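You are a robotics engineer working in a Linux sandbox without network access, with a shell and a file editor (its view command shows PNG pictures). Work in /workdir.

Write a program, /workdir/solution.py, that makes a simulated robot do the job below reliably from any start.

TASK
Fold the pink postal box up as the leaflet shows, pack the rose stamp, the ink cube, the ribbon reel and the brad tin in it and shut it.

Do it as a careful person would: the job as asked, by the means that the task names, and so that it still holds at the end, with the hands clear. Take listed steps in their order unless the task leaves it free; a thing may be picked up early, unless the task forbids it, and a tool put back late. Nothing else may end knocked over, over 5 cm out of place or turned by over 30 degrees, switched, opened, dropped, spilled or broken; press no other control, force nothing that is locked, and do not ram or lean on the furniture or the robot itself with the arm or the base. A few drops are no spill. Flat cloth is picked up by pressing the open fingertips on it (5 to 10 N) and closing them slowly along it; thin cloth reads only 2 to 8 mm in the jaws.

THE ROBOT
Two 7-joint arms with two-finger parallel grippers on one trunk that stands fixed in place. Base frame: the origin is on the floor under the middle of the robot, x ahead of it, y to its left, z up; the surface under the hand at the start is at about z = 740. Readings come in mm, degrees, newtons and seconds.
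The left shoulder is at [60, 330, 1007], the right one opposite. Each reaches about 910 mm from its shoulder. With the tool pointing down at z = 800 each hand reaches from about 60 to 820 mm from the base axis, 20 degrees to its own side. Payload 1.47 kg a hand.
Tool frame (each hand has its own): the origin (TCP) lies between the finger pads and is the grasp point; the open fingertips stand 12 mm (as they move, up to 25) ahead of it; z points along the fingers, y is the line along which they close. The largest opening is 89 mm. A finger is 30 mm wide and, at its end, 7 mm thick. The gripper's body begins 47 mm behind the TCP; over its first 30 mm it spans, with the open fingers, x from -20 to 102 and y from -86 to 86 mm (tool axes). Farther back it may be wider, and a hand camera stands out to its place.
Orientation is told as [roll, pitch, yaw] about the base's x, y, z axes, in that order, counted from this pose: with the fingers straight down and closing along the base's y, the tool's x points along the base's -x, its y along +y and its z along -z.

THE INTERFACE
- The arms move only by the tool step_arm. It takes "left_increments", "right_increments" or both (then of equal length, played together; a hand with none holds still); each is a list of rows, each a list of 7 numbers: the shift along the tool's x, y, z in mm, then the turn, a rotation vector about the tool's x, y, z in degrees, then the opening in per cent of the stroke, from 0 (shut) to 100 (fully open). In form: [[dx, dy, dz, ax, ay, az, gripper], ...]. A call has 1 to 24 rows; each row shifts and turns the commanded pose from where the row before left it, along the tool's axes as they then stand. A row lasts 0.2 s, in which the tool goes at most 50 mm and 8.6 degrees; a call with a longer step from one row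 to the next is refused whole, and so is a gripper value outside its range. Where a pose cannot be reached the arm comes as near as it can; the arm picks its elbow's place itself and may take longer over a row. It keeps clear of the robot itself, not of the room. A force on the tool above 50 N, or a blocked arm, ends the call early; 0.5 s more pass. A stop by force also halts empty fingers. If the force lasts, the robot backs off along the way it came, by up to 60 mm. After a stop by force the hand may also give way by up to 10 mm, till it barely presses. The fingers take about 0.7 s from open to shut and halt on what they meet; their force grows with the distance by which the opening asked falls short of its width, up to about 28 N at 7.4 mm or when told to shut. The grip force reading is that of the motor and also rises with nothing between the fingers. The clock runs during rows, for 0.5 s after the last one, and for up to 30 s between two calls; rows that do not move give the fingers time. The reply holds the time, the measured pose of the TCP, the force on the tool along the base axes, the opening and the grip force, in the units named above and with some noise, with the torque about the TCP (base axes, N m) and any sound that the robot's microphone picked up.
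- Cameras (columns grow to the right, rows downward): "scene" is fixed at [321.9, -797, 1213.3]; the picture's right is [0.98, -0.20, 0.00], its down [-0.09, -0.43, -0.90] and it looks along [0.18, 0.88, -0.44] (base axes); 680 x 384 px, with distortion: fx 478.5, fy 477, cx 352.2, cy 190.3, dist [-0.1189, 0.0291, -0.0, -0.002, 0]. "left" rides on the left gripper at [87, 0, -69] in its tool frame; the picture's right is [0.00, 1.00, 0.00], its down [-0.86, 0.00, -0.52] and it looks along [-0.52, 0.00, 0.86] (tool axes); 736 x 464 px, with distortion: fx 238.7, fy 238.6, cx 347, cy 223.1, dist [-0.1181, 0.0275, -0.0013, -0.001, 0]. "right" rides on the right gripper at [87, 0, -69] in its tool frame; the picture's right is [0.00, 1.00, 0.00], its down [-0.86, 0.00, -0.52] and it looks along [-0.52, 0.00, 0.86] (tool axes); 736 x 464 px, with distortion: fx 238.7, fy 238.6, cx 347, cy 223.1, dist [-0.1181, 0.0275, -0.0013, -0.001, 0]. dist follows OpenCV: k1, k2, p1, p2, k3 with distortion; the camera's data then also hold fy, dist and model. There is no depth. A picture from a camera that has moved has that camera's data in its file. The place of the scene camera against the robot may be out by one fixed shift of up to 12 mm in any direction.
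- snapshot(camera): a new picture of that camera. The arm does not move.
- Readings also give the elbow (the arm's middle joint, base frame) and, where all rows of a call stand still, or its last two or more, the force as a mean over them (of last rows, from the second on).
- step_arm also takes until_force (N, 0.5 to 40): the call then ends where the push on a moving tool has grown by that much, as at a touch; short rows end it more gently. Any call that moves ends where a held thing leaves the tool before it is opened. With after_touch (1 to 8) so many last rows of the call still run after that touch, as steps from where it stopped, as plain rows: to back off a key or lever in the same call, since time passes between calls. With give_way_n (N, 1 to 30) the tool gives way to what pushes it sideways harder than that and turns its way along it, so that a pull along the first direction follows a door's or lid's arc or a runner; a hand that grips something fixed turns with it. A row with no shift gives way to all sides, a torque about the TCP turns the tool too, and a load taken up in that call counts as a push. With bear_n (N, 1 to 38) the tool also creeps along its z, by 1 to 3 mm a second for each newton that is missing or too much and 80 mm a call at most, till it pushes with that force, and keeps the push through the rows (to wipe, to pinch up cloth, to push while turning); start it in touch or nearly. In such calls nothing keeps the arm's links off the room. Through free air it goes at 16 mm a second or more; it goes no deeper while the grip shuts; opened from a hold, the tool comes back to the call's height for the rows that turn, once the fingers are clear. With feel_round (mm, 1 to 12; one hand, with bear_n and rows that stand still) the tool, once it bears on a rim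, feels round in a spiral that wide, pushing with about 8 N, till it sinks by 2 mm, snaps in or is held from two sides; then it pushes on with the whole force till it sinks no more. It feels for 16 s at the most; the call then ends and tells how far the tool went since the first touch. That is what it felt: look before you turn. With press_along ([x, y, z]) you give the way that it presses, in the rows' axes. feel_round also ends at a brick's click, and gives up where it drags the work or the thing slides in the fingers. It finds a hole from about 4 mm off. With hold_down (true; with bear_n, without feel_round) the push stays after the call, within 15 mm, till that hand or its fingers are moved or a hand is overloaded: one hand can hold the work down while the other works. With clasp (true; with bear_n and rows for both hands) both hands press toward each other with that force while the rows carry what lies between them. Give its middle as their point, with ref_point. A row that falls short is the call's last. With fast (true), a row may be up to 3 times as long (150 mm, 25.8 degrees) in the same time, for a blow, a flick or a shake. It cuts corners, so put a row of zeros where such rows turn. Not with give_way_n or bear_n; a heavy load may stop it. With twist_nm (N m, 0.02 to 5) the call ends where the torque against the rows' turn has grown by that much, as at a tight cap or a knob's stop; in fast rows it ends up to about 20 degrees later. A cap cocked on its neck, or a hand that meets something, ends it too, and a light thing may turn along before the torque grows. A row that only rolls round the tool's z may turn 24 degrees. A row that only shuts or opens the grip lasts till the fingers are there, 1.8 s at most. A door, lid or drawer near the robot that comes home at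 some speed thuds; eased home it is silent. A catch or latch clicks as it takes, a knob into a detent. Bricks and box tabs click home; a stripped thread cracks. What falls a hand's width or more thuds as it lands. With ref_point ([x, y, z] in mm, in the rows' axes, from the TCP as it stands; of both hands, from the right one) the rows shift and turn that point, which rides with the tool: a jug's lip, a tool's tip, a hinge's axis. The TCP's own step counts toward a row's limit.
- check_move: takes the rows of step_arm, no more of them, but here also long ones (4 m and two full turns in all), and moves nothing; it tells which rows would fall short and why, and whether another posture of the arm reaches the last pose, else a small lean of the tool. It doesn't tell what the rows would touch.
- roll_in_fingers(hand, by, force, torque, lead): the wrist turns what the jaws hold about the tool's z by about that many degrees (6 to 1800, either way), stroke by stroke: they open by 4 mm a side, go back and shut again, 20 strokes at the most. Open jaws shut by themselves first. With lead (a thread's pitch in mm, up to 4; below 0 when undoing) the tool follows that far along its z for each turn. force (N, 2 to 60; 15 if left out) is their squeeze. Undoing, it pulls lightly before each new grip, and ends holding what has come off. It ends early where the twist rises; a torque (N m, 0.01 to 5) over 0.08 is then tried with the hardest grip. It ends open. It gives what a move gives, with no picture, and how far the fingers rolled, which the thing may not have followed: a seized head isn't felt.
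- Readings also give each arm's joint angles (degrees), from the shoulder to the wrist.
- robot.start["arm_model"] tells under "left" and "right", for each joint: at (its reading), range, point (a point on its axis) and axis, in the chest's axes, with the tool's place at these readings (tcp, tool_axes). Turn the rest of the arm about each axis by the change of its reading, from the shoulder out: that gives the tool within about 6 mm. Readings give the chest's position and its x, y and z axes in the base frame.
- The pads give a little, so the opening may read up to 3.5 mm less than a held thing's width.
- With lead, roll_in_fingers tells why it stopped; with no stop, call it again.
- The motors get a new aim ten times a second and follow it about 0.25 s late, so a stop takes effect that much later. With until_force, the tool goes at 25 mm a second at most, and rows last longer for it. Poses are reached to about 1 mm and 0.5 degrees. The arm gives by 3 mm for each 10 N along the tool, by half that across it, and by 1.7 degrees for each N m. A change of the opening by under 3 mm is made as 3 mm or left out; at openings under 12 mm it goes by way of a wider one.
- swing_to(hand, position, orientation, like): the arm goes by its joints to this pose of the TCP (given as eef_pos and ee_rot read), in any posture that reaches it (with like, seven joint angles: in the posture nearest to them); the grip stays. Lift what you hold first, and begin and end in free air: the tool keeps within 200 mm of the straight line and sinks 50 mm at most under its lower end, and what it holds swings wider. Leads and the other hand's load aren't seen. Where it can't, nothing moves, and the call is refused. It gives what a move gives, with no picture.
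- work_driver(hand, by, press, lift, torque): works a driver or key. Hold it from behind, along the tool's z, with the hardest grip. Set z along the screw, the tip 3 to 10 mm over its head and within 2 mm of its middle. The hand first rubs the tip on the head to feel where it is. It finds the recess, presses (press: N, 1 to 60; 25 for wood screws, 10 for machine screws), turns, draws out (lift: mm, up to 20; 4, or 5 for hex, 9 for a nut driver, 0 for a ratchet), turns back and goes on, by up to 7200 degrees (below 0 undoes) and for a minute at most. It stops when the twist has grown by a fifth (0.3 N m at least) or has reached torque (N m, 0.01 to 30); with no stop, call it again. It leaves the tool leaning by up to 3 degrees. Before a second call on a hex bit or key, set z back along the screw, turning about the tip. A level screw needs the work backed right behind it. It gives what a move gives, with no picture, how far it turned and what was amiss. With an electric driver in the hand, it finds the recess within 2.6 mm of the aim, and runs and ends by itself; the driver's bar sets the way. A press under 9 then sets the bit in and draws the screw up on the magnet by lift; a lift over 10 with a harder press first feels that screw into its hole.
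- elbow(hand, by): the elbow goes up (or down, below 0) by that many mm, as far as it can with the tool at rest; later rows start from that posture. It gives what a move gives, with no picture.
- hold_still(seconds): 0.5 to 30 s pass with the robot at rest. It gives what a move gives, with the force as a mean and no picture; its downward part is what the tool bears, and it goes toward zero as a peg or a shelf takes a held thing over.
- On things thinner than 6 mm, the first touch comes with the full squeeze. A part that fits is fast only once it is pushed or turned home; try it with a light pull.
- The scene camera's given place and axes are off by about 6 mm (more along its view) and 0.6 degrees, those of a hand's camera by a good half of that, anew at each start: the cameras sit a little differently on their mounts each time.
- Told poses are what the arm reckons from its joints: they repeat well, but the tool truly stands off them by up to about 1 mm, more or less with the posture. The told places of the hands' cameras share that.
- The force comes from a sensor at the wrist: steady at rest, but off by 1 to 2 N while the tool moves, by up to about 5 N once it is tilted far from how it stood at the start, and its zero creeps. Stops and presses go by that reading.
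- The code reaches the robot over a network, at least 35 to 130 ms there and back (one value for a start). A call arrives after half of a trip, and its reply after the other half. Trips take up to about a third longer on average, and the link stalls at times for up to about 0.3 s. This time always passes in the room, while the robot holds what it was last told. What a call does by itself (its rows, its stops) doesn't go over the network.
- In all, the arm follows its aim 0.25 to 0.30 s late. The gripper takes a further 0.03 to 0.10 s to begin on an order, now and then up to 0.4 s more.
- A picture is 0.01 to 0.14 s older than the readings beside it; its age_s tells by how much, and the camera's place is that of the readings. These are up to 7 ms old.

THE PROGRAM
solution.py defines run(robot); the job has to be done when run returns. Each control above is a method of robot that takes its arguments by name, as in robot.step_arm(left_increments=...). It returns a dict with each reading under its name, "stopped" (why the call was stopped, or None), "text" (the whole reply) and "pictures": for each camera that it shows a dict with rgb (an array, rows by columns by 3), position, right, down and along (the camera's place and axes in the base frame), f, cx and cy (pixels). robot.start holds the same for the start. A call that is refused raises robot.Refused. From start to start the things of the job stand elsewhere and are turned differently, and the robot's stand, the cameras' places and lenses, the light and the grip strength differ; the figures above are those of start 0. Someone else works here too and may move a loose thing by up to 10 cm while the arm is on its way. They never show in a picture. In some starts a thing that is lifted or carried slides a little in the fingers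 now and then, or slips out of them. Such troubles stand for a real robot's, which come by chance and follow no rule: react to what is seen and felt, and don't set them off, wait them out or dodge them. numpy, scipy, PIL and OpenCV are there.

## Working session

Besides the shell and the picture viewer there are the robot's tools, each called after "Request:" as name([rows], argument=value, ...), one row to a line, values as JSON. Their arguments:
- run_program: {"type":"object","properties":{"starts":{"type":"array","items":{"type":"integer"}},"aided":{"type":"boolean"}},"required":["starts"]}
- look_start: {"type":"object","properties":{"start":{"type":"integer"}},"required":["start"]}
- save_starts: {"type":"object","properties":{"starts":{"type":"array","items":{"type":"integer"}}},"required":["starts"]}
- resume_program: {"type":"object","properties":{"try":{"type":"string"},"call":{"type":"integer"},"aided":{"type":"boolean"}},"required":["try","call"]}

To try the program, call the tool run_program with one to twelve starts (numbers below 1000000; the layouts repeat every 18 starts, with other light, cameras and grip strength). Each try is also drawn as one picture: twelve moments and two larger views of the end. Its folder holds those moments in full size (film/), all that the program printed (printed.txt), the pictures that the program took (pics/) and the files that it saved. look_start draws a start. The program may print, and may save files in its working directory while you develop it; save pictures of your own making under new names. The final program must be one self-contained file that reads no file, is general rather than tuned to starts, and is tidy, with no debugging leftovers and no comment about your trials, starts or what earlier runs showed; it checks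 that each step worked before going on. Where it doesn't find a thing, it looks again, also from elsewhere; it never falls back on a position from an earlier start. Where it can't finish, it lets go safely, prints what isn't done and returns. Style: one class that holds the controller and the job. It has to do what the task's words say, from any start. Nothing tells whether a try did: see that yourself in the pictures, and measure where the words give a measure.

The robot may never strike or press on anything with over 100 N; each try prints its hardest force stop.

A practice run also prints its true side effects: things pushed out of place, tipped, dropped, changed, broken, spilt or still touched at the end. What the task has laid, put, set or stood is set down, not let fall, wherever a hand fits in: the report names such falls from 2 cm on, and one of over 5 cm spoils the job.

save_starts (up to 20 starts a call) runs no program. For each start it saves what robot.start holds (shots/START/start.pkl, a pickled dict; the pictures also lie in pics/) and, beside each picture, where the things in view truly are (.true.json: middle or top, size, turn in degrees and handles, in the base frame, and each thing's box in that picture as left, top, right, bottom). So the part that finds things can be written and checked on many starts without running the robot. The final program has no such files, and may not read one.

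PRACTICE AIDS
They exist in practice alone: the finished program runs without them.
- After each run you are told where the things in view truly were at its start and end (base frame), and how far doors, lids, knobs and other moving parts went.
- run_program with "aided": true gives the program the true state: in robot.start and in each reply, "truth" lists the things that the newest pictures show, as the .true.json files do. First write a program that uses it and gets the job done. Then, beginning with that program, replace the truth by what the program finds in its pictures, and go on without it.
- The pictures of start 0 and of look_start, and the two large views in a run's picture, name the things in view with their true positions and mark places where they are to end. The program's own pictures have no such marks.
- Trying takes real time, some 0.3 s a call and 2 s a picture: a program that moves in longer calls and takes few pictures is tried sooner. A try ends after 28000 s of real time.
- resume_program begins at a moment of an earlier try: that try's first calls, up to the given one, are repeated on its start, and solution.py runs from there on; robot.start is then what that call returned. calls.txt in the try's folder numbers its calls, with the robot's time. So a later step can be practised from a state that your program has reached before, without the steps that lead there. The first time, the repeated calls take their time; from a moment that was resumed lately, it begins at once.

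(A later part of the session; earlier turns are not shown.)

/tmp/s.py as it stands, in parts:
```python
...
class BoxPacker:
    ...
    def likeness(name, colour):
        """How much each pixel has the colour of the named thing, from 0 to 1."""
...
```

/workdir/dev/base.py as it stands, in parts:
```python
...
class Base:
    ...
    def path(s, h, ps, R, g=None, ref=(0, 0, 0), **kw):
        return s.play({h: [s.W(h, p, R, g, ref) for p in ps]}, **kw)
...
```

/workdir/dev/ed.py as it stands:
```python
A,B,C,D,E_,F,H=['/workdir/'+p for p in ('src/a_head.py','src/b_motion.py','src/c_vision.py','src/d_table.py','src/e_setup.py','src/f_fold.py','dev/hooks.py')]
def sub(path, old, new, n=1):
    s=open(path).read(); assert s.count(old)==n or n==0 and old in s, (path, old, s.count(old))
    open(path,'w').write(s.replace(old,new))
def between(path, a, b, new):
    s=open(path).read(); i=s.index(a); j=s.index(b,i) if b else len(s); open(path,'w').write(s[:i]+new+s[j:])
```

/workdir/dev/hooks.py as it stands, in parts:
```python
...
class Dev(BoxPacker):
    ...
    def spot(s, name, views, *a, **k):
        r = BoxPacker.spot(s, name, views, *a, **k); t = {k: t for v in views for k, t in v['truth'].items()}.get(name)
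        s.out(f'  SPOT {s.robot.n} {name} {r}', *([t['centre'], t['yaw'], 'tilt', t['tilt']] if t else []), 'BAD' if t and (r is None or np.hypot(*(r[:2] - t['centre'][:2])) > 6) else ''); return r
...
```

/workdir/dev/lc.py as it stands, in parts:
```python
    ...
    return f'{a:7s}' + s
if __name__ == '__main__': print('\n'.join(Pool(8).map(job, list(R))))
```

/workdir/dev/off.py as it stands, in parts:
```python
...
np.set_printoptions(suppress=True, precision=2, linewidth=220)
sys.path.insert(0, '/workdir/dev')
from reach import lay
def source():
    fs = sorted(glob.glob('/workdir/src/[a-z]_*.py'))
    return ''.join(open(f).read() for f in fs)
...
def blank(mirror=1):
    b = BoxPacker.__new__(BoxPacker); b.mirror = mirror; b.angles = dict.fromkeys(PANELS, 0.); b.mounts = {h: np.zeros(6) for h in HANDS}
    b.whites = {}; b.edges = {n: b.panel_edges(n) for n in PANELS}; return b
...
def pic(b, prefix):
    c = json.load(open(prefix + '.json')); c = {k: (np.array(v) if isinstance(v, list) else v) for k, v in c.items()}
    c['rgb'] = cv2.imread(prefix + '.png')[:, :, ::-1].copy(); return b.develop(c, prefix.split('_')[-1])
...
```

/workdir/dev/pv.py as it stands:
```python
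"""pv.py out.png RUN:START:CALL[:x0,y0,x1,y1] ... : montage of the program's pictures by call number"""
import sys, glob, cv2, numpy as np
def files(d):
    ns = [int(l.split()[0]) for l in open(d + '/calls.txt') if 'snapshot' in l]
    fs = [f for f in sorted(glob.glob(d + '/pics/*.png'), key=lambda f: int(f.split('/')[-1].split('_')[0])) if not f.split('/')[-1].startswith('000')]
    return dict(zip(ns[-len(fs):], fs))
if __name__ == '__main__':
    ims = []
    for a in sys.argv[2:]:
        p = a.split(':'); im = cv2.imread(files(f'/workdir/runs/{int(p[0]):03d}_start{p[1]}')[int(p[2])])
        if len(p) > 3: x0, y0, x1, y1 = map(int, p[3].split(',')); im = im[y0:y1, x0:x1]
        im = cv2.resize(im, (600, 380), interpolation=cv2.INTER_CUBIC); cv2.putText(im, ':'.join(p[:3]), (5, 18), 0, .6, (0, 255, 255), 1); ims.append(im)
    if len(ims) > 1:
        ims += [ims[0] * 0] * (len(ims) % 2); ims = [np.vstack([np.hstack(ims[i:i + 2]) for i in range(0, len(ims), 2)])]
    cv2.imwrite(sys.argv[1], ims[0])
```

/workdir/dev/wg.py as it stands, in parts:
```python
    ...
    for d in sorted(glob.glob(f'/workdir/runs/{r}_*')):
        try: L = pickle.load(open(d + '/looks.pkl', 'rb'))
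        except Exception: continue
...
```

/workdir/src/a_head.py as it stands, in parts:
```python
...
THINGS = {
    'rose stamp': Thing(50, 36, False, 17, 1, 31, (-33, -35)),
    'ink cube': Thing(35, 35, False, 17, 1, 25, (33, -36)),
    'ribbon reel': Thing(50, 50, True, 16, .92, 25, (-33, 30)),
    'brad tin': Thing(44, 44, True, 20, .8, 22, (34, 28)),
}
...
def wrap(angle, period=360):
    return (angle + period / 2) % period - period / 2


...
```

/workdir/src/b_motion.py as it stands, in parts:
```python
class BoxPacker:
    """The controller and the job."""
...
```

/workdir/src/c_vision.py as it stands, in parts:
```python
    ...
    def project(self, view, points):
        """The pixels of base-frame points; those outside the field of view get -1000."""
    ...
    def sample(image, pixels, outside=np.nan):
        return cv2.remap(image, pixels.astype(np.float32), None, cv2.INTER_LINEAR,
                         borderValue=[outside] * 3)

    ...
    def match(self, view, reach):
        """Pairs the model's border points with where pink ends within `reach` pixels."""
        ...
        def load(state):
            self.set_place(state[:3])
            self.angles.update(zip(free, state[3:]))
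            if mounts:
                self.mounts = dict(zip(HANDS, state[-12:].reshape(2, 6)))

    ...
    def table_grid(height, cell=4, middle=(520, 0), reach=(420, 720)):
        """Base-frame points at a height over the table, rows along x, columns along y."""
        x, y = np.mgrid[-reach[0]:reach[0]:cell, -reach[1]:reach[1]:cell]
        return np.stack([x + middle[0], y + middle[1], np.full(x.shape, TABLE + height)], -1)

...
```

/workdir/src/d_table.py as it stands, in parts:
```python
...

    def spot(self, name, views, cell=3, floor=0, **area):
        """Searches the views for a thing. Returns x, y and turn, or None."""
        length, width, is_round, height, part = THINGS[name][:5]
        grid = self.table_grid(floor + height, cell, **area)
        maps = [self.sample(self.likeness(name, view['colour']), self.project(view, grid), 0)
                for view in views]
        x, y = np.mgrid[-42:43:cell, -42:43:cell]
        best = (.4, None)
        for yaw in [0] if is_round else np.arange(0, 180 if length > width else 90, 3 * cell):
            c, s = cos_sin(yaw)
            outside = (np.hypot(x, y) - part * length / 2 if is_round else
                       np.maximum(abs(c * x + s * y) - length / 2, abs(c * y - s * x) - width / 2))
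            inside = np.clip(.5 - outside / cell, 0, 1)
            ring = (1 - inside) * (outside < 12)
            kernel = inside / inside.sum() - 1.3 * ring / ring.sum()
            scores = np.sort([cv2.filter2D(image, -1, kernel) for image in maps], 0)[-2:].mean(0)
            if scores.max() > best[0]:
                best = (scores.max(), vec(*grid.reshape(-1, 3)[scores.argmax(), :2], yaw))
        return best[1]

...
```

```bash
cd /workdir; cat src/c_vision.py; cat dev/hooks.py
```

```text
    # ------------------------------------------------------------------ the box's model

    def set_place(self, place):
        """Puts the box frame at `place`: x, y and turn in the base frame."""
        self.place = np.array(place, float)
        self.origin = vec(place[0], place[1], TABLE)
        self.axes = turn(Z, place[2]) @ np.diag([1, self.mirror, 1])

    def to_box(self, points):
        return (points - self.origin) @ self.axes

    def to_base(self, points):
        return self.origin + np.asarray(points, float) @ self.axes.T

    def panel_frames(self):
        """For each panel, the turn and shift that take its flat outline to where it is."""
        frames = {'floor': (np.eye(3), np.zeros(3))}
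        for name, (parent, crease, out, _) in list(PANELS.items())[1:]:
            axes, shift = frames[parent]
            fold, pivot = turn(np.cross(out, Z), self.angles[name]), vec(*crease, 1.5)
            frames[name] = (axes @ fold, shift + axes @ (pivot - fold @ pivot))
        return frames

    @staticmethod
    def panel_edges(name):
        """A panel's corners and edge normals, and points along its edges with their
        normals and with a mark on those that lie on a crease."""
        corners = np.array(PANELS[name][3], float)
        spans = np.roll(corners, -1, 0) - corners
        normals = unit(spans[:, ::-1] * [1, -1])
        normals *= np.sign(((corners - corners.mean(0)) * normals).sum(1))[:, None]
        creases = [(c, out[:2]) for n, (parent, c, out, _) in PANELS.items()
                   if parent and name in (n, parent)]
        rows = []
        for corner, span, normal in zip(corners, spans, normals):
            length = np.linalg.norm(span)
            creased = any(abs(normal @ out) > .999 and abs((corner - c) @ out) < .1
                          for c, out in creases)
            for along in np.arange(3, length - 2.9, 4):
                x, y = corner + span * along / length
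                tab = 3 * (name == 'inner' and normal[1] > .9 and 25 < abs(x) < 61)
                rows.append([x, y + tab, 1.5, *normal, 0, creased])
        rows = np.array(rows)
        return corners, normals, rows[:, :3], rows[:, 3:6], rows[:, 6] > 0

    def depths(self, eye, points, frames):
        """How far along the rays from `eye` to `points` (1 = there) each panel is hit."""
        depths = {}
        for name, (axes, shift) in frames.items():
            corners, normals = self.edges[name][:2]
            start, rays = (eye - shift) @ axes, (points - eye) @ axes
            face = 3.0 if start[2] > 1.5 else 0.0
            depth = (face - start[2]) / (rays[:, 2] + 1e-9)
            hits = start[:2] + rays[:, :2] * depth[:, None]
            inside = (hits @ normals.T < (corners * normals).sum(1) + .5).all(1)
            depths[name] = np.where(inside & (depth > 0), depth, np.inf)
        return depths

    # ------------------------------------------------------------------ seeing the box

    def snap(self, hand):
        return self.develop(self.robot.snapshot(camera=hand)['pictures'][hand], hand)

    def develop(self, picture, hand):
        """Balances a picture's colours on the gripper's white body and rates them for pink."""
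        if hand not in self.whites:
            body = picture['rgb'][-24:, 250:450].reshape(-1, 3).mean(0)
            self.whites[hand] = body / body.mean()
        colour = cv2.GaussianBlur((picture['rgb'] / self.whites[hand]).astype(np.float32), (0, 0), .9)
        red, green, blue = np.moveaxis(colour, 2, 0)
        pink = (red - green - .5 * np.abs(blue - green - .13 * (red - green))) / (colour.sum(2) + 15)
        rows, columns = np.mgrid[4:pink.shape[0]:8, 4:pink.shape[1]:8].reshape(2, -1)
        lens = np.array([[picture['f'], 0, picture['cx']], [0, picture['fy'], picture['cy']], Z])
        rays = cv2.undistortPoints(np.c_[columns, rows] * 1.0, lens, vec(*picture['dist']))[:, 0]
        votes = np.where(pink > .06, 1, -.5 * (colour.sum(2) > 110))[rows, columns]
        return dict(picture, hand=hand, colour=colour, pink=pink, votes=votes,
                    rays=np.c_[rays, np.ones(len(rays))])

    def camera(self, view):
        """A view's place and axes, corrected by what is known of the camera's mount."""
        axes = np.array([view['right'], view['down'], view['along']], float)
        mount = self.mounts[view['hand']]
        return view['position'] + mount[:3] @ axes, turn(mount[3:], 1) @ axes

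    def project(self, view, points):
        """The pixels of base-frame points; those outside the field of view get -1000."""
        position, axes = self.camera(view)
        x, y, z = np.moveaxis((points - position) @ axes.T, -1, 0)
        x, y = x / np.maximum(z, 1), y / np.maximum(z, 1)
        k1, k2, p1, p2, k3 = view['dist']
        r2 = x * x + y * y
        gain = 1 + r2 * (k1 + r2 * (k2 + r2 * k3))
        u = view['f'] * (x * gain + 2 * p1 * x * y + p2 * (r2 + 2 * x * x)) + view['cx']
        v = view['fy'] * (y * gain + p1 * (r2 + 2 * y * y) + 2 * p2 * x * y) + view['cy']
        return np.where(((z > 1) & (r2 < 4))[..., None], np.stack([u, v], -1), -1000)

    @staticmethod
    def sample(image, pixels, outside=np.nan):
        return cv2.remap(image, pixels.astype(np.float32), None, cv2.INTER_LINEAR,
                         borderValue=[outside] * 3)

    def borders(self, view):
        """The points of the model at which pink should end in this view: their panels,
        their flat places, their pixels and the way out of the pink in the picture."""
        eye, frames = self.to_box(self.camera(view)[0]), self.panel_frames()
        parts = []
        for name, (axes, shift) in frames.items():
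            _, _, flat, normals, creased = self.edges[name]
            rays = flat - (eye - shift) @ axes
            pixel = np.linalg.norm(rays, axis=1, keepdims=True) / view['f']
            along = np.cross(normals, Z)
            out = unit(np.cross(rays, along))
            out *= np.sign((out * normals).sum(1, keepdims=True))
            flat = flat + np.where(creased[:, None], 1.5 * out, -1.5 * Z * np.sign(rays[:, 2:]))
            fluted = ~creased & (-3 * (unit(rays) * normals).sum(1) > 2 * pixel[:, 0])
            parts.append((np.full(len(flat), name), flat, flat @ axes.T + shift,
                          out @ axes.T * pixel, along @ axes.T, fluted))
        names, flat, points, out, along, fluted = map(np.concatenate, zip(*parts))
        within = self.depths(eye, points - 4 * out, frames)
        own = np.select([names == name for name in within], list(within.values()))
        beyond = np.min(list(self.depths(eye, points + 3 * out, frames).values()), 0)
        pixels, ahead, aside = (self.project(view, self.to_base(points + step))
                                for step in (0, along, out))
        normals = (ahead - pixels)[:, ::-1] * [1, -1]
        normals *= ((aside - pixels) * normals).sum(1, keepdims=True)
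        keep = (np.isfinite(own) & (own <= np.min(list(within.values()), 0))
                & (beyond > np.where(fluted, 1.05, 1e6)) & normals.any(1)
                & (pixels > 5).all(1) & (pixels < vec(*view['pink'].shape[::-1]) - 6).all(1))
        return names[keep], flat[keep], pixels[keep], unit(normals[keep])

    def match(self, view, reach):
        """Pairs the model's border points with where pink ends within `reach` pixels."""
        names, flat, pixels, normals = self.borders(view)
        if not len(names):
            return names, flat, pixels, normals, np.zeros(0)
        steps = np.arange(-reach - 4, reach + 4.1, .5)
        line = pixels[:, None] + steps[:, None] * normals[:, None]
        pink = np.nan_to_num(self.sample(view['pink'], line))
        amount = pink * self.sample(view['colour'], line).sum(2)
        drop = np.nan_to_num(amount[:, 4:-10] - amount[:, 10:-4])
        peak = ((drop[:, 1:-1] >= np.maximum(drop[:, :-2], drop[:, 2:]))
                & (drop[:, 1:-1] > np.maximum(5, .45 * amount[:, 5:-11])) & (pink[:, 4:-12] > .06)
                & (np.minimum(pink[:, 11:-5], pink[:, 15:-1]) < .055))
        worth = peak * drop[:, 1:-1] / (1 + (steps[8:-8] / reach) ** 2)
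        rows, best = np.arange(len(names)), worth.argmax(1)
        before, top, after = (drop[rows, best + i] for i in range(3))
        offsets = steps[8 + best] + .25 * (after - before) / (2 * top - before - after + 1e-6)
        keep = peak[rows, best]
        found = pixels + offsets[:, None] * normals
        return names[keep], flat[keep], found[keep], normals[keep], offsets[keep]

    def fit(self, views, free=(), mounts=False, reaches=(10, 6, 3, 2, 2)):
        """Fits the box's place, the `free` panels' angles and, if asked, the cameras'
        mounts to the views. Returns how many border points agree with the result."""
        def load(state):
            self.set_place(state[:3])
            self.angles.update(zip(free, state[3:]))
            if mounts:
                self.mounts = dict(zip(HANDS, state[-12:].reshape(2, 6)))

        def errors(state):
            load(state)
            frames, parts = self.panel_frames(), []
            for view, (names, flat, found, normals, _) in zip(views, matches):
                points = flat.copy()
                for name in set(names):
                    points[names == name] = flat[names == name] @ frames[name][0].T + frames[name][1]
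                pixels = self.project(view, self.to_base(points))
                parts.append(((pixels - found) * normals).sum(1))
            return np.concatenate(parts)

        guess = vec(*self.place, *(self.angles[name] for name in free))
        spread = vec(10, 10, 3, *[5] * len(free))
        state = guess.copy()
        if mounts:
            state = np.r_[state, self.mounts['left'], self.mounts['right']]
            guess, spread = np.r_[guess, np.zeros(12)], np.r_[spread, ([2] * 3 + [.4] * 3) * 2]
        for reach in reaches:
            matches = [self.match(view, reach) for view in views]
            error = errors(state)
            slopes = np.stack([errors(state + d) - error for d in np.eye(len(state)) * .02], 1) / .02
            step = np.zeros(len(state))
            for _ in range(6):
                weight = 1 / (1 + ((error + slopes @ step) / (reach / 3)) ** 2)
                normal = slopes.T * weight @ slopes + np.diag(spread ** -2)
                step = np.linalg.solve(normal, (guess - state) / spread ** 2 - slopes.T * weight @ error)
            state = state + step
            load(state)
        return int((np.abs(errors(state)) < 1).sum())

    def cover(self, views):
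        """The share of the pink in the views that the model covers, less what else it covers."""
        frames, covered = self.panel_frames(), 0
        for view in views:
            position, axes = self.camera(view)
            depths = self.depths(self.to_box(position), self.to_box(position + view['rays'] @ axes), frames)
            covered += view['votes'] @ np.isfinite(np.min(list(depths.values()), 0))
        return covered / (1 + sum((view['votes'] > 0).sum() for view in views))

    def scan(self, views, *names):
        """Tries all angles of these panels, and leaves the expected ones only for good reason."""
        expected, scores = vec(*(self.angles[name] for name in names)), {}
        for change in product(range(-180, 180, 5 * len(names)), repeat=len(names)):
            if (abs(expected + change - 40) < 85).all():
                self.angles.update(zip(names, expected + change))
                scores[change] = self.cover(views) - 1e-4 * np.abs(change).sum()
        self.angles.update(zip(names, expected + max(scores, key=scores.get)))

    def search(self, views):
        """Slides and turns the model for as long as it then covers more of the pink."""
        best, place = self.cover(views), self.place
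        for size in (40, 20, 10, 5, 2.5):
            for _ in range(8):
                start = place
                for step in np.r_[np.eye(3), -np.eye(3)] * (size, size, size / 3):
                    self.set_place(place + step)
                    if (score := self.cover(views)) > best:
                        best, place = score, self.place
                if place is start:
                    break
        self.set_place(place)

    def look(self, *unsure):
        """Finds the box anew with both hands' cameras. The `unsure` panels may stand anyhow."""
        self.track([self.snap(hand) for hand in HANDS], unsure)

    def loosen(self, *names):
        """From now on the angles of these panels are measured at each look."""
        self.loose += [name for name in names if name not in self.loose]

    def track(self, views, unsure=(), least_cover=.6):
        """Brings the model up to date from the views. What lies in the box goes with it."""
        def scan_unsure():
            if 'back' in unsure and 'lid' in unsure:
                self.scan(views, 'back', 'lid')
            for name in unsure:
                self.scan(views, name)

        contents = {name: (self.to_box(vec(x, y, TABLE)), yaw - self.place[2])
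                    for name, (x, y, yaw) in self.things.items() if self.packed(name, 30)}
        self.loosen(*unsure)
        scan_unsure()
        if self.cover(views) < .8:
            self.search(views)
            scan_unsure()
        agreeing = self.fit(views, self.loose)
        for name, (point, yaw) in contents.items():
            self.things[name] = vec(*self.to_base(point)[:2], yaw + self.place[2])
        if agreeing < 40 or self.cover(views) < least_cover:
            raise RuntimeError('the box is not seen well enough')

    @staticmethod
    def table_grid(height, cell=4, middle=(520, 0), reach=(420, 720)):
        """Base-frame points at a height over the table, rows along x, columns along y."""
        x, y = np.mgrid[-reach[0]:reach[0]:cell, -reach[1]:reach[1]:cell]
        return np.stack([x + middle[0], y + middle[1], np.full(x.shape, TABLE + height)], -1)

    def find_blank(self, views):
        """Searches the table for the flat blank's outline. Returns its middle and turn."""
        grid = self.table_grid(3)
        votes = np.array([self.sample(view['pink'], self.project(view, grid)) for view in views])
        pink = np.where((votes > .05).any(0), 1., np.where(np.isnan(votes).all(0), 0., -1.))
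        best = (0, None)
        for yaw in range(-180, 180, 3):
            shape = np.zeros((181, 181), np.uint8)
            for *_, outline in PANELS.values():
                corners = np.array(outline) @ turn(Z, yaw)[:2, :2].T / 4 + 90
                cv2.fillPoly(shape, [np.round(corners[:, ::-1]).astype(np.int32)], 1)
            ring = cv2.dilate(shape, np.ones((9, 9))) - shape
            score = cv2.filter2D(pink, -1, (shape - 2. * ring) / (shape + 2 * ring).sum(),
                                 borderType=cv2.BORDER_CONSTANT)
            if score.max() > best[0]:
                best = (score.max(), vec(*grid.reshape(-1, 3)[score.argmax(), :2], yaw))
        return best[1] if best[0] > .6 else None


# ================================================================== development hooks
import sys, pickle, base64, zlib, time, traceback
np.set_printoptions(suppress=True, precision=1, linewidth=250)
class Counted:
    def __init__(s, robot): s.r, s.n, s.start, s.Refused, s.truth, s.fresh = robot, 0, robot.start, robot.Refused, {}, {}; s.note(robot.start)
    def note(s, reply):
        s.fresh = {t['name'].replace('pink postal box', '').strip() or 'box': t for t in reply.get('truth', [])}; s.truth.update(s.fresh)
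    def __getattr__(s, name):
        def call(**k):
            if LAST.pop('pending', None): raise RuntimeError('test trip')
            s.n += 1; reply = getattr(s.r, name)(**k); s.note(reply); return reply
        return call
class Done(BaseException): pass
class Dev(BoxPacker):
    def names(s):
        a, b = ('right', 'left')[::s.mirror]
        m = {'front': 'front wall', 'rim': 'wall top', 'inner': 'inner wall', 'back': 'back wall', 'lid': 'lid', 'flap': 'lid flap'}
        for mine, theirs in (('near', a), ('far', b)):
            m.update({mine: theirs + ' side', mine + ' wing': theirs + ' lid wing', mine + ' back ear': theirs + ' back ear', mine + ' front ear': theirs + ' front ear'})
        return m
    def true_state(s, T):
        ang = {m: T[t]['now'] for m, t in s.names().items() if t in T}; b = T.get('box')
        return (vec(*b['centre'][:2], wrap(b['yaw'] - 180 * (s.mirror > 0))) if b else None), ang
    @staticmethod
    def short(n): return {'front': 'fw', 'rim': 'wt', 'inner': 'iw', 'back': 'bw', 'lid': 'lid', 'flap': 'fl', 'near': 'N', 'far': 'F'}.get(n) or n[0].upper() + ''.join(w[0] for w in n.split()[1:])
    def out(s, *a): print(*a, file=LOG, flush=True)
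    def where(s):
        f, names = sys._getframe(2), []
        while f:
            if f.f_code.co_name not in ('move', 'move1', 'go', 'take', 'attempt', 'work', 'run', 'look', 'track', '<module>', 'logged', 'check_arrival') and f.f_globals is globals(): names.append(f'{f.f_code.co_name}:{f.f_lineno}')
            f = f.f_back
        return '<'.join([names[0].split(':')[0], names[1]]) if len(names) > 1 and names[0].split(':')[0] in ('travel', 'lower', 'wait', 'grip', 'settle', 'withdraw') else ''.join(names[:1])
    def take(s, reply):
        r = BoxPacker.take(s, reply); place, ang = s.true_state(s.robot.fresh); b = s.robot.fresh.get('box'); hs = []
        for c, h in (('F', s.front_hand), ('K', s.back_hand)):
            v = np.r_[s.tip(h), s.force(h), s.pose(h).gap]
            if abs(v - LAST.get(c, 1e9)).max() > 1.2: LAST[c] = v; hs.append(c + ','.join(f'{x:.1f}' for x in v[:3]) + (' f' + ','.join(f'{x:.0f}' for x in v[3:6]) if abs(v[3:6]).max() > 1.4 else '') + (f' g{v[6]:.0f}' if v[6] > 14 else f" g{v[6]:.1f}/{reply[h + '_finger_force']:.0f}" if v[6] > 1 else ''))
        ch = [f"{s.short(n)}{a:.{int('wing' in n)}f}" for n, a in ang.items() if abs(a - LAST.get(n, 0)) > (.5 if 'wing' in n else 1.4) and not LAST.update({n: a})]
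        if b and abs(np.r_[place, b['tilt'] or b['centre'][2] - 741] - LAST.get('box', 1e9)).max() > 1.1: LAST['box'] = np.r_[place, b['tilt'] or b['centre'][2] - 741]; ch.append('@' + ','.join(f'{x:.0f}' for x in LAST['box']) + (f" z{b['centre'][2]:.0f}" if b['centre'][2] > 742 else ''))
        s.out(f"{s.robot.n} {s.where()}", *hs, '|', *ch, str(reply.get('heard', ''))[:40], ('STOP ' + ('touch' if 'as was asked' in r else r[8:80])) if r else '')
        print(s.robot.n, round(reply['t']), s.where(), *(np.round(reply[f'{h}_joint angles']).astype(int).tolist() for h in HANDS), file=JOINTS)
        for h in HANDS:
            q = reply[f'{h}_joint angles']
            if (abs(q[6]) > 171 or abs(q[4]) > 171 or abs(q[1]) > 112 or q[3] < 15) and LAST.get(h) != round(q[6] / 4): LAST[h] = round(q[6] / 4); s.out('   LIMIT', h, q)
        if CONFIG['film'] and re.match(CONFIG['film'], s.where()): s.robot.snapshot(camera=s.front_hand)
        for i, (rx, k) in enumerate(CONFIG['trip']):
            if re.match(rx, s.where()):
                LAST['trip', i] = LAST.get(('trip', i), 0) + 1
                if LAST['trip', i] == k: LAST['pending'] = True
        return r
    def check_arrival(s, *hands):
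        aims = dict(s.told)
        try: BoxPacker.check_arrival(s, *hands)
        except RuntimeError:
            for h in hands:
                s.out('   SHORT', h, s.to_box(aims[h].position), s.to_box(s.pose(h).position), s.now[f'{h}_joint angles'])
            s.out('   TEXT', ' / '.join(l for l in s.now['text'].split('\n') if not re.match(r'(t|left_[a-z_ ]*|right_[a-z_ ]*|chest [a-z]*|truth):', l))[:400]); raise
    def snap(s, hand):
        v = BoxPacker.snap(s, hand); v['n'] = s.robot.n; v['truth'] = dict(s.robot.fresh); return v
    def state(s): return {k: v for k, v in s.__dict__.items() if k not in ('robot', 'edges', 'now')}
    def track(s, views, unsure=(), least=.6):
        T = {k: t for v in views for k, t in v['truth'].items()}; place, ang = s.true_state(T)
        rec = dict(pics=[(v['n'], v['hand']) for v in views], unsure=unsure, mirror=s.mirror, mounts=s.mounts, whites=s.whites, place=s.place.copy(), angles=dict(s.angles), creased=list(s.loose), true_place=place, true_angles=ang, where=s.where())
        LOOKS.append(rec); err = ''; t0 = time.process_time()
        try: BoxPacker.track(s, views, unsure, least)
        except RuntimeError as e:
            err = str(e)
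            if not CONFIG['aid']: s.out('  LOOK failed'); raise
        s.out(f"  LOOK {s.robot.n} cover {s.cover(views):.2f} cpu {time.process_time() - t0:.1f} err {s.place - place if place is not None else None}", ' '.join(f"{s.short(n)}{s.angles[n]:.0f}" + (f"({s.angles[n] - ang[n]:+.0f})" if n in ang else '') for n in s.loose if n in unsure or n in ang and abs(s.angles[n] - ang[n]) > 2.5), err)
        if CONFIG['aid']:
            if place is not None and (abs(s.place - place) > (2.5, 2.5, 1.5)).any(): s.set_place(place); s.out('  OVERRIDE place')
            for n, a in ang.items():
                if abs(s.angles[n] - a) > 4 and n in s.loose: s.angles[n] = a; s.out('  OVERRIDE', n)
    def spot(s, name, views, *a, **k):
        r = BoxPacker.spot(s, name, views, *a, **k); t = {k: t for v in views for k, t in v['truth'].items()}.get(name)
        s.out(f'  SPOT {s.robot.n} {name} {r}', *([t['centre'], t['yaw'], 'tilt', t['tilt']] if t else []), 'BAD' if t and (r is None or np.hypot(*(r[:2] - t['centre'][:2])) > 6) else ''); return r
    def choose_place(s):
        r = BoxPacker.choose_place(s); s.out('  PLACE', r, 'edge', s.table_edge, 'from', s.place); return r
    def back_off(s):
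        s.out('  BACKOFF'); BoxPacker.back_off(s)
    def attempt(s, what, step, *args):
        if CONFIG['until'] and CONFIG['until'] in what: raise Done
        STATES[what] = (s.robot.n, pickle.dumps(Dev.plain(s.state()))); s.out(f'== {what} call {s.robot.n}'); res = []
        def logged(*a):
            if len(res) >= CONFIG['tries']: raise Done
            try: ok = step(*a)
            except Exception as e: res.append(f'!{str(e)[:70]}'); s.out('  SNAG', e); raise
            res.append('ok' if ok else 'no'); s.out('  RESULT', res[-1]); return ok
        try: BoxPacker.attempt(s, what, logged, *args)
        finally:
            if res != ['ok']: print(what, f'[{STATES[what][0]}-{s.robot.n}]', res)
    @staticmethod
    def plain(d):
        d = dict(d); d['told'] = {h: tuple(p) for h, p in d['told'].items()}; d['way_back'] = None; return d
    def unwind(s, hand):
        if not CONFIG['state'] or STATES: BoxPacker.unwind(s, hand); s.out('  UNWIND', hand, s.now[f'{hand}_joint angles'][:3])
    def steps(s):
        steps = BoxPacker.steps(s)
        return steps[[st[0] for st in steps].index(CONFIG['from']):] if CONFIG['state'] else steps
def run(robot):
    global LOG, LOOKS, STATES, LAST, JOINTS
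    LOG, LOOKS, STATES, LAST, JOINTS = open('log.txt', 'w'), [], {}, {}, open('joints.txt', 'w', buffering=1); r = Counted(robot)
    if CONFIG['state']:
        n, st = pickle.loads(zlib.decompress(base64.b64decode(CONFIG['state']))); st = pickle.loads(st); r.start = dict(r.start, arm_model=st['arm_model']); r.n = n
    b = Dev(r)
    if CONFIG['state']: st.pop('blocked', 0); st['needs_room'] = st.pop('placed', st.get('needs_room')); b.__dict__.update(st); b.told = {h: Pose(*p) for h, p in b.told.items()}
    try: b.work()
    except Done: pass
    except Exception: print(traceback.format_exc()[-900:])
    finally:
        pickle.dump(LOOKS, open('looks.pkl', 'wb')); pickle.dump(STATES, open('states.pkl', 'wb'))
        print('end', r.n, 'calls', round(b.now['t']), 's', ' '.join(f'{b.short(n)}{a:.0f}' for n, a in b.true_state(r.truth)[1].items() if abs(a) > .6))
```

```bash
cd /workdir; python3 dev/pv.py /tmp/a.png 95:113:410 95:113:414 95:113:417 95:113:420; ls /tmp/a.png
```

```text
/tmp/a.png
```

View /tmp/a.png

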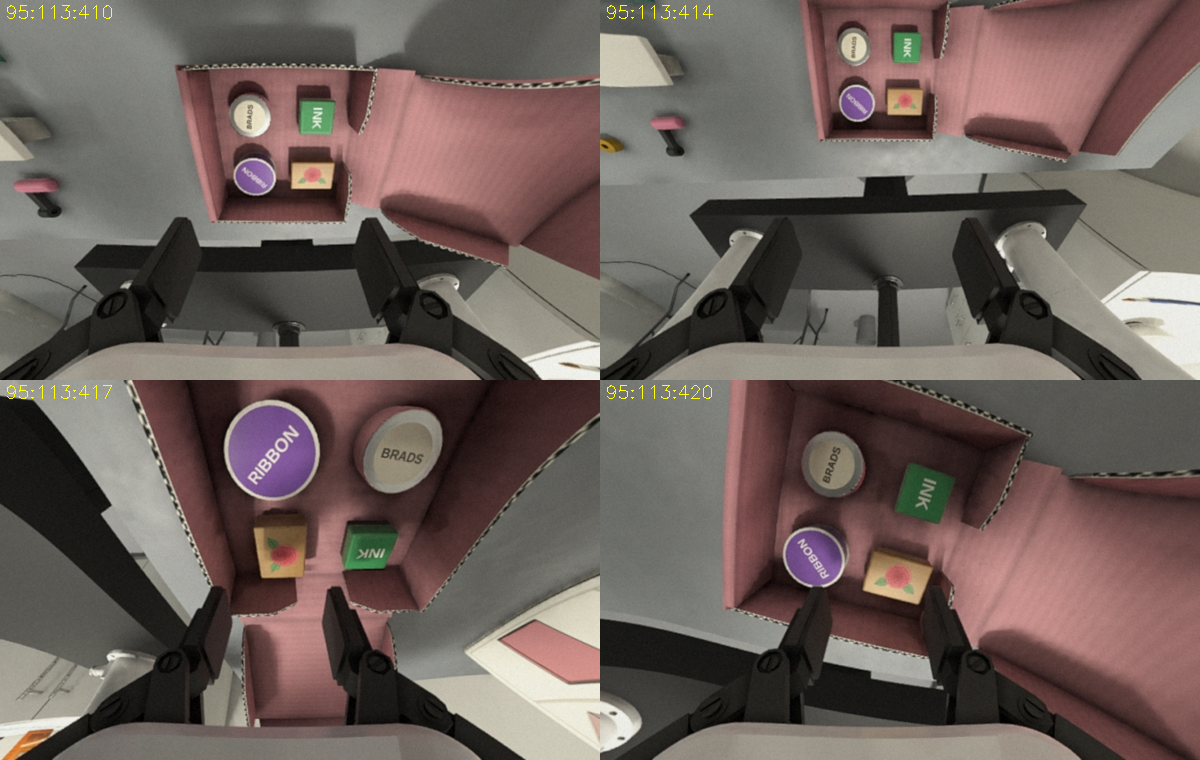

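```bash
cd /workdir; cat dev/off.py | head -60; cat > /tmp/t.py <<'EOF'
import sys, json, pickle, numpy as np, cv2
sys.path.insert(0,'/workdir/dev')
import pv, glob
src=''.join(open(f).read() for f in sorted(glob.glob('/workdir/src/[a-z]_*.py')))
exec(src)
d='/workdir/runs/095_start113'
F=pv.files(d)
L=pickle.load(open(d+'/looks.pkl','rb'))
wh=L[0]['whites']; print(wh)
ims=[]
for n in (410,414,417,420):
    rgb=cv2.imread(F[n])[...,::-1]
    col=cv2.GaussianBlur((rgb/wh['right']).astype(np.float32),(0,0),.9)
    lk=BoxPacker.likeness('rose stamp',col)
    ys,xs=np.nonzero(lk[:330,150:600]>.5); cy,cx=int(np.median(ys)),int(np.median(xs))+150
    cy=max(cy,50)
    a=rgb[cy-50:cy+50,cx-60:cx+60,::-1]; b=np.repeat((lk[cy-50:cy+50,cx-60:cx+60,None]*255).astype(np.uint8),3,2)
    ims.append(cv2.resize(np.vstack([a,b]),None,fx=2.5,fy=2.5,interpolation=cv2.INTER_NEAREST))
cv2.imwrite('/tmp/a.png',np.hstack(ims))
EOF
python3 /tmp/t.py
```

```text
"""offline helpers: build the class from src without a robot"""
import sys, glob, json, pickle, numpy as np, cv2
np.set_printoptions(suppress=True, precision=2, linewidth=220)
sys.path.insert(0, '/workdir/dev')
from reach import lay
def source():
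    fs = sorted(glob.glob('/workdir/src/[a-z]_*.py'))
    return ''.join(open(f).read() for f in fs)
ns = {}
src = source()
if 'class ' not in src: src = src.replace("PANELS = cut_pattern()\n\n\n", "PANELS = cut_pattern()\nclass BoxPacker:\n    pass\n")
exec(compile(src, 'job', 'exec'), ns); globals().update({k: v for k, v in ns.items() if not k.startswith('__')})
def blank(mirror=1):
    b = BoxPacker.__new__(BoxPacker); b.mirror = mirror; b.angles = dict.fromkeys(PANELS, 0.); b.mounts = {h: np.zeros(6) for h in HANDS}
    b.whites = {}; b.edges = {n: b.panel_edges(n) for n in PANELS}; return b
PIV = {'right side': (-81.5, 0), 'left side': (81.5, 0), 'front wall': (0, 81.5), 'wall top': (0, 132.6), 'inner wall': (0, 139.4), 'back wall': (0, -81.5), 'lid': (0, -132.6), 'lid flap': (0, -285.5)}
def true_place(T):
    """least squares pose (unmirrored yaw) from the flat blank's rounded pivots"""
    P = np.array([(0, 0)] + [p for n, p in PIV.items() if 'pink postal box ' + n in T]); Q = np.array([T['pink postal box']['centre'][:2]] + [T['pink postal box ' + n]['pivot'][:2] for n in PIV if 'pink postal box ' + n in T])
    p, q = P - P.mean(0), Q - Q.mean(0); a = np.arctan2((p[:, 0] * q[:, 1] - p[:, 1] * q[:, 0]).sum(), (p * q).sum())
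    return np.array([*(Q.mean(0) - turn(Z, np.degrees(a))[:2, :2] @ P.mean(0)), np.degrees(a)])
def overlay(b, v, reach=3, scale=1):
    im = cv2.resize(v['rgb'][:, :, ::-1], None, fx=scale, fy=scale, interpolation=cv2.INTER_CUBIC).copy()
    P = lambda p: tuple(int(round((c + .5) * scale - .5)) for c in p)
    for p in b.borders(v)[2]: cv2.circle(im, P(p), scale // 2, (255, 0, 0), -1)
    for p in b.match(v, reach)[2]: cv2.circle(im, P(p), scale // 2, (0, 255, 0), -1)
    return im
def pic(b, prefix):
    c = json.load(open(prefix + '.json')); c = {k: (np.array(v) if isinstance(v, list) else v) for k, v in c.items()}
    c['rgb'] = cv2.imread(prefix + '.png')[:, :, ::-1].copy(); return b.develop(c, prefix.split('_')[-1])
def survey(k, run='060'):
    b = blank(); vs = [b.develop(v, v['hand']) for v in pickle.load(open(f'/workdir/runs/{run}_start{k}/views.pkl', 'rb'))]
    b.set_place(b.find_blank(vs[:2])); n = b.fit(vs, mounts=True, reaches=(14, 10, 6, 4, 3, 2, 2)); return b, vs, n
{'left': array([1.01813665, 0.99961799, 0.98224536]), 'right': array([1.03274842, 1.01808729, 0.94916429])}
```

View /tmp/a.png

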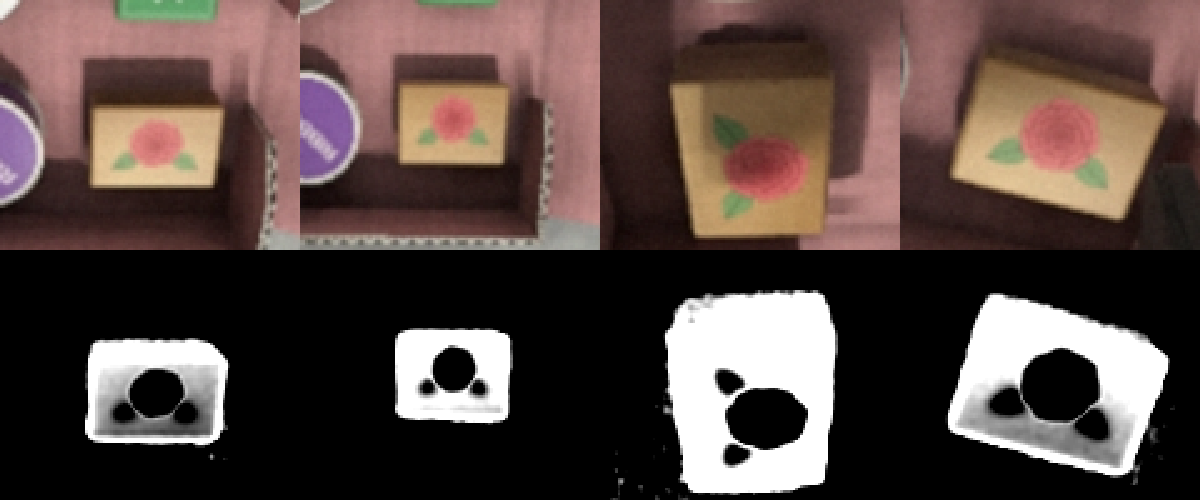

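```bash
cd /workdir; ls runs | awk -F_ '{print $1}' | uniq -c | awk '{printf "%s:%s ", $2, $1}'; echo; for r in runs/0[6-9]*; do [ -f $r/log.txt ] && echo $r $(grep -c SPOT $r/log.txt) $(grep -c BAD $r/log.txt) $(ls $r/pics 2>/dev/null| grep -c png); done | awk '$2>0' | awk '{split($1,a,"_"); s[a[1]]+=$2; b[a[1]]+=$3; p[a[1]]+=$4} END {for (k in s) print k, s[k], b[k], p[k]}' | sort; grep BAD runs/094*/log.txt | head -30; ls runs/094_start129/pics | head; cat runs/094_start129/pics/$(ls runs/094_start129/pics | grep json | tail -1)
```

```text
002:1 003:1 004:1 005:1 006:1 007:1 008:1 009:1 010:1 011:1 012:1 013:1 014:1 015:1 016:1 017:1 018:4 019:1 020:1 021:3 022:2 023:2 024:3 025:3 026:2 027:1 028:1 029:3 030:1 031:1 032:1 033:1 034:1 035:1 036:1 037:1 038:1 039:1 040:1 041:1 042:3 043:2 044:1 045:1 046:1 047:1 048:1 049:1 050:1 051:1 052:1 053:1 054:1 055:1 056:1 057:1 058:1 059:1 060:6 061:3 062:4 063:1 064:8 065:1 066:1 067:8 068:10 069:6 070:4 071:1 072:2 073:1 074:1 075:4 076:3 077:10 078:3 079:1 080:1 081:1 082:1 083:1 084:5 085:10 086:1 087:1 088:1 089:1 090:1 091:1 092:1 093:1 094:12 095:1 
runs/061 76 0 135
runs/062 130 24 308
runs/064 220 12 603
runs/067 230 21 669
runs/068 299 26 760
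runs/069 78 3 192
runs/070 51 2 117
runs/071 16 2 25
runs/072 69 4 155
runs/073 8 0 15
runs/074 12 0 23
runs/075 131 2 247
runs/076 165 7 374
runs/078 90 8 221
runs/081 16 2 27
runs/084 178 13 416
runs/094 362 27 934
runs/095 10 4 13
runs/094_start120/log.txt:  SPOT 397 ribbon reel None [381.0, 33.0, 753.0] 160.0 tilt 0 BAD
runs/094_start120/log.txt:  SPOT 398 ribbon reel None [381.0, 33.0, 753.0] 160.0 tilt 0 BAD
runs/094_start121/log.txt:  SPOT 388 ribbon reel None [518.0, -219.0, 750.0] 107.0 tilt 0 BAD
runs/094_start121/log.txt:  SPOT 430 ribbon reel None [372.0, 54.0, 753.0] 89.0 tilt 0 BAD
runs/094_start121/log.txt:  SPOT 431 ribbon reel None [372.0, 54.0, 753.0] 89.0 tilt 0 BAD
runs/094_start122/log.txt:  SPOT 19 rose stamp [616. 120. 144.] [608.0, 122.0, 750.0] -33.0 tilt 0 BAD
runs/094_start122/log.txt:  SPOT 19 ink cube [577.  57.  81.] [568.0, 57.0, 750.0] 0.0 tilt 0 BAD
runs/094_start122/log.txt:  SPOT 468 ribbon reel None [380.0, 35.0, 753.0] 133.0 tilt 0 BAD
runs/094_start122/log.txt:  SPOT 469 ribbon reel None [380.0, 35.0, 753.0] 133.0 tilt 0 BAD
runs/094_start123/log.txt:  SPOT 460 ribbon reel None [382.0, 35.0, 753.0] -159.0 tilt 0 BAD
runs/094_start123/log.txt:  SPOT 461 ribbon reel None [382.0, 35.0, 753.0] -159.0 tilt 0 BAD
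runs/094_start124/log.txt:  SPOT 404 rose stamp [384.5 -21.4 166.5] [383.0, -35.0, 753.0] 88.0 tilt 0 BAD
runs/094_start124/log.txt:  SPOT 404 ribbon reel None [385.0, 33.0, 753.0] 8.0 tilt 0 BAD
runs/094_start124/log.txt:  SPOT 405 ribbon reel None [385.0, 33.0, 753.0] 8.0 tilt 0 BAD
runs/094_start125/log.txt:  SPOT 419 ribbon reel None [550.0, -4.0, 750.0] 91.0 tilt 0 BAD
runs/094_start125/log.txt:  SPOT 469 ribbon reel None [375.0, 73.0, 753.0] -167.0 tilt 0 BAD
runs/094_start125/log.txt:  SPOT 470 ribbon reel None [375.0, 73.0, 753.0] -167.0 tilt 0 BAD
runs/094_start126/log.txt:  SPOT 436 ribbon reel None [379.0, 33.0, 753.0] -114.0 tilt 0 BAD
runs/094_start126/log.txt:  SPOT 437 ribbon reel None [379.0, 33.0, 753.0] -114.0 tilt 0 BAD
runs/094_start129/log.txt:  SPOT 19 ribbon reel [643. -96.   0.] [643.0, -89.0, 750.0] 174.0 tilt 0 BAD
runs/094_start129/log.txt:  SPOT 19 brad tin [ 637. -267.    0.] [644.0, -270.0, 750.0] -132.0 tilt 0 BAD
runs/094_start130/log.txt:  SPOT 401 ribbon reel None [366.0, 33.0, 753.0] 161.0 tilt 0 BAD
runs/094_start130/log.txt:  SPOT 402 ribbon reel None [366.0, 33.0, 753.0] 161.0 tilt 0 BAD
runs/094_start132/log.txt:  SPOT 19 rose stamp [706. 294.  18.] [716.0, 297.0, 750.0] 18.0 tilt 0 BAD
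runs/094_start132/log.txt:  SPOT 335 rose stamp [421. -21.  90.] [409.0, -25.0, 753.0] 29.0 tilt 0 BAD
runs/094_start135/log.txt:  SPOT 405 ribbon reel None [399.0, 34.0, 753.0] -129.0 tilt 0 BAD
runs/094_start135/log.txt:  SPOT 406 ribbon reel None [399.0, 34.0, 753.0] -129.0 tilt 0 BAD
000_left.json
000_left.png
000_right.json
000_right.png
000_scene.json
000_scene.png
008_left.json
008_left.png
009_right.json
009_right.png
{"position": [518.5, -190.9, 1003.4], "right": [0.1039, -0.9946, 0.0025], "down": [-0.8514, -0.0876, 0.5171], "along": [-0.5141, -0.0559, -0.8559], "f": 238.7, "cx": 347.0, "cy": 223.1, "fy": 238.6, "dist": [-0.1181, 0.0275, -0.0013, -0.001, 0], "model": "radial", "age_s": 0.036}
```

```bash
cd /workdir/dev; cat > spots.py <<'EOF'
"""collects all logged single-view sightings with truth into /tmp/spots.pkl"""
import re, glob, pickle, pv
out = []
for d in sorted(glob.glob('/workdir/runs/0[6-9]*_start*') + glob.glob('/workdir/runs/1*_start*')):
    try: log = open(d + '/log.txt').read().split('\n'); L = pickle.load(open(d + '/looks.pkl', 'rb')); F = pv.files(d)
    except Exception: continue
    if not L: continue
    calls = {int(l.split()[0]): l for l in open(d + '/calls.txt') if l.split()[0].isdigit()}
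    for l in log:
        m = re.match(r'\s*SPOT (\d+) (\w+ \w+) (None|\[.*?\]) \[(.*?)\] (\S+) tilt (\S+)', l)
        if not m: continue
        n = int(m[1])
        if n not in F: continue
        multi = n - 1 in F and F[n - 1].split('_')[-1] != F[n].split('_')[-1]
        c = [float(x) for x in m[4].split(',')]
        out.append(dict(run=d.split('/')[-1], n=n, name=m[2], multi=multi, file=F[n], centre=c, yaw=float(m[5]), tilt=float(m[6]), was=m[3], mounts=L[-1]['mounts'], whites=L[-1]['whites'], files=[F[k] for k in F if n - 14 < k <= n] if multi else [F[n]]))
pickle.dump(out, open('/tmp/spots.pkl', 'wb')); print(len(out), sum(o['multi'] for o in out))
EOF
python3 spots.py
cat > spotev.py <<'EOF'
import sys, pickle, numpy as np, cv2
from off import *
from multiprocessing import Pool
S = [s for s in pickle.load(open('/tmp/spots.pkl', 'rb')) if not s['multi']]
def load(s):
    b = blank(); b.mounts, b.whites = s['mounts'], dict(s['whites']); return b, pic(b, s['file'][:-4])
def one(s):
    b, v = load(s); c = np.array(s['centre']); floor = 3 * (c[2] > 751.5)
    r = b.spot(s['name'], [v], 1.5, floor, middle=c[:2] + (7.3, -11.2), reach=(130, 130))
    T = THINGS[s['name']]
    px = b.project(v, c[None])[0]
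    if r is None: return None, px
    return np.r_[r[:2] - c[:2], 0 if T.round else wrap(r[2] - s['yaw'], 180 if T.length > T.width else 90)], px
if __name__ == '__main__':
    with Pool(8) as p: R = p.map(one, S)
    bad = []
    for name in THINGS:
        rs = [(s, r) for s, (r, px) in zip(S, R) if s['name'] == name and s['tilt'] < 10 and px[0] > 0]
        E = np.array([r for s, r in rs if r is not None]); e = np.hypot(*E[:, :2].T)
        print(name, len(rs), 'missed', len(rs) - len(E), 'err pct', np.percentile(e, [50, 90, 99, 100]), 'yaw', np.percentile(abs(E[:, 2]), [50, 90, 99, 100]), '>6:', (e > 6).sum())
        bad += [(s, r) for s, r in rs if r is None or np.hypot(*r[:2]) > 6 or abs(r[2]) > 12]
    ims = []
    for s, r in bad[:: max(1, -(-len(bad) // 48))]:
        b, v = load(s); c = np.array(s['centre']); g = b.table_grid(c[2] - 740 + 8, 1, c[:2], (50, 50)); px = b.project(v, g)
        im = np.hstack([b.sample(v['colour'], px, 0).clip(0, 255)[..., ::-1], np.repeat(b.sample(b.likeness(s['name'], v['colour']), px, 0)[..., None] * 255, 3, 2)]).astype(np.uint8).copy()
        cv2.putText(im, f"{s['run'][:3]}:{s['run'][9:]}:{s['n']} {'miss' if r is None else np.round(r).astype(int).tolist()}", (1, 9), 0, .33, (0, 255, 255), 1); ims.append(im)
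    if ims:
        ims += [ims[0] * 0] * (-len(ims) % 6); cv2.imwrite('/tmp/a.png', np.vstack([np.hstack(ims[i:i + 6]) for i in range(0, len(ims), 6)]))
EOF
nproc; time python3 spotev.py
```

```text
2141 1247
2
rose stamp 280 missed 2 err pct [ 1.73  3.19 13.37 16.23] yaw [ 1.5  3.5 74.5 88. ] >6: 6
ink cube 232 missed 1 err pct [ 1.22  1.81  2.78 13.58] yaw [1.   2.5  4.35 9.  ] >6: 1
ribbon reel 259 missed 87 err pct [1.73 3.   5.7  7.16] yaw [0. 0. 0. 0.] >6: 2
brad tin 114 missed 0 err pct [ 1.73  3.27 11.74 58.96] yaw [0. 0. 0. 0.] >6: 4
real	0m51.489s
user	1m34.115s
sys	0m5.317s
```

View /tmp/a.png

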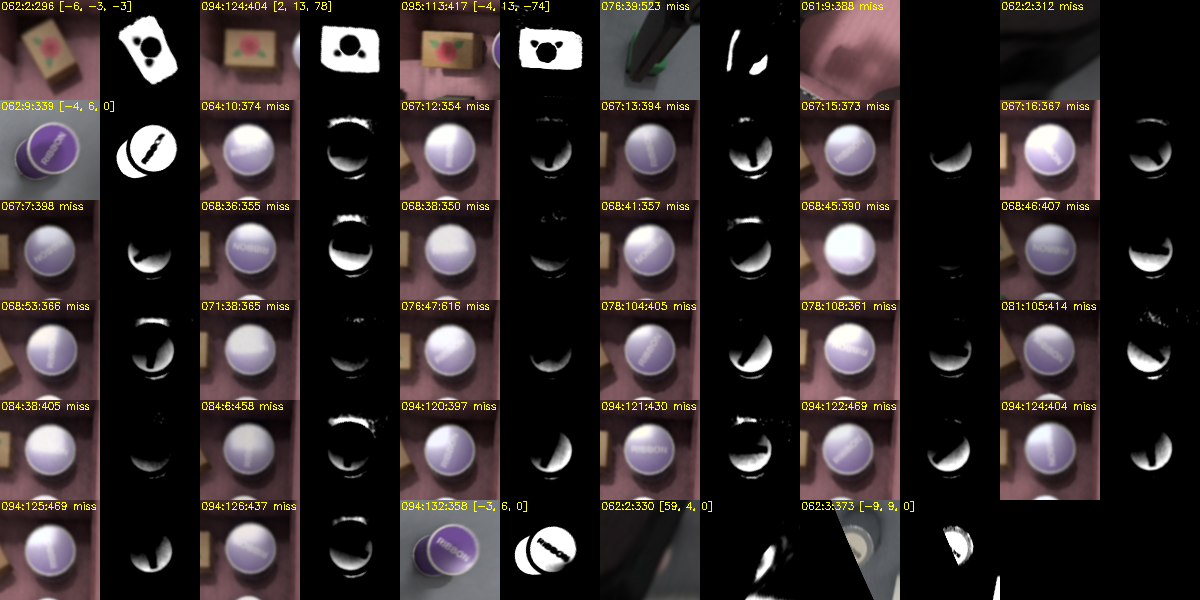

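```bash
cd /workdir/dev; cp ../src/d_table.py /tmp/d_old.py; python3 - <<'EOF'
from ed import *
sub(D, """        maps = [self.sample(self.likeness(name, view['colour']), self.project(view, grid), 0)
                for view in views]
""", """        maps = [self.sample(self.likeness(name, view['colour']), self.project(view, grid), 0)
                for view in views]
        maps = [self.filled(image) for image in maps]
""")
sub(D, """    def spot(self""", """    @staticmethod
    def filled(image):
        \"\"\"A map of likeness in which what is printed on a thing counts as the thing.\"\"\"
        solid = image > .5
        return np.maximum(image, ndimage.binary_fill_holes(solid) & ~solid)

    def spot(self""")
EOF
time python3 spotev.py
```

```text
rose stamp 280 missed 0 err pct [1.73 3.19 4.56 7.4 ] yaw [ 1.5   3.05  6.6  87.5 ] >6: 2
ink cube 232 missed 1 err pct [ 1.22  1.81  2.78 13.58] yaw [1.   2.5  4.35 9.  ] >6: 1
ribbon reel 259 missed 87 err pct [1.73 3.   5.7  7.16] yaw [0. 0. 0. 0.] >6: 2
brad tin 114 missed 0 err pct [ 1.73  3.27 11.74 58.96] yaw [0. 0. 0. 0.] >6: 4
real	0m51.553s
user	1m38.088s
sys	0m1.335s
```

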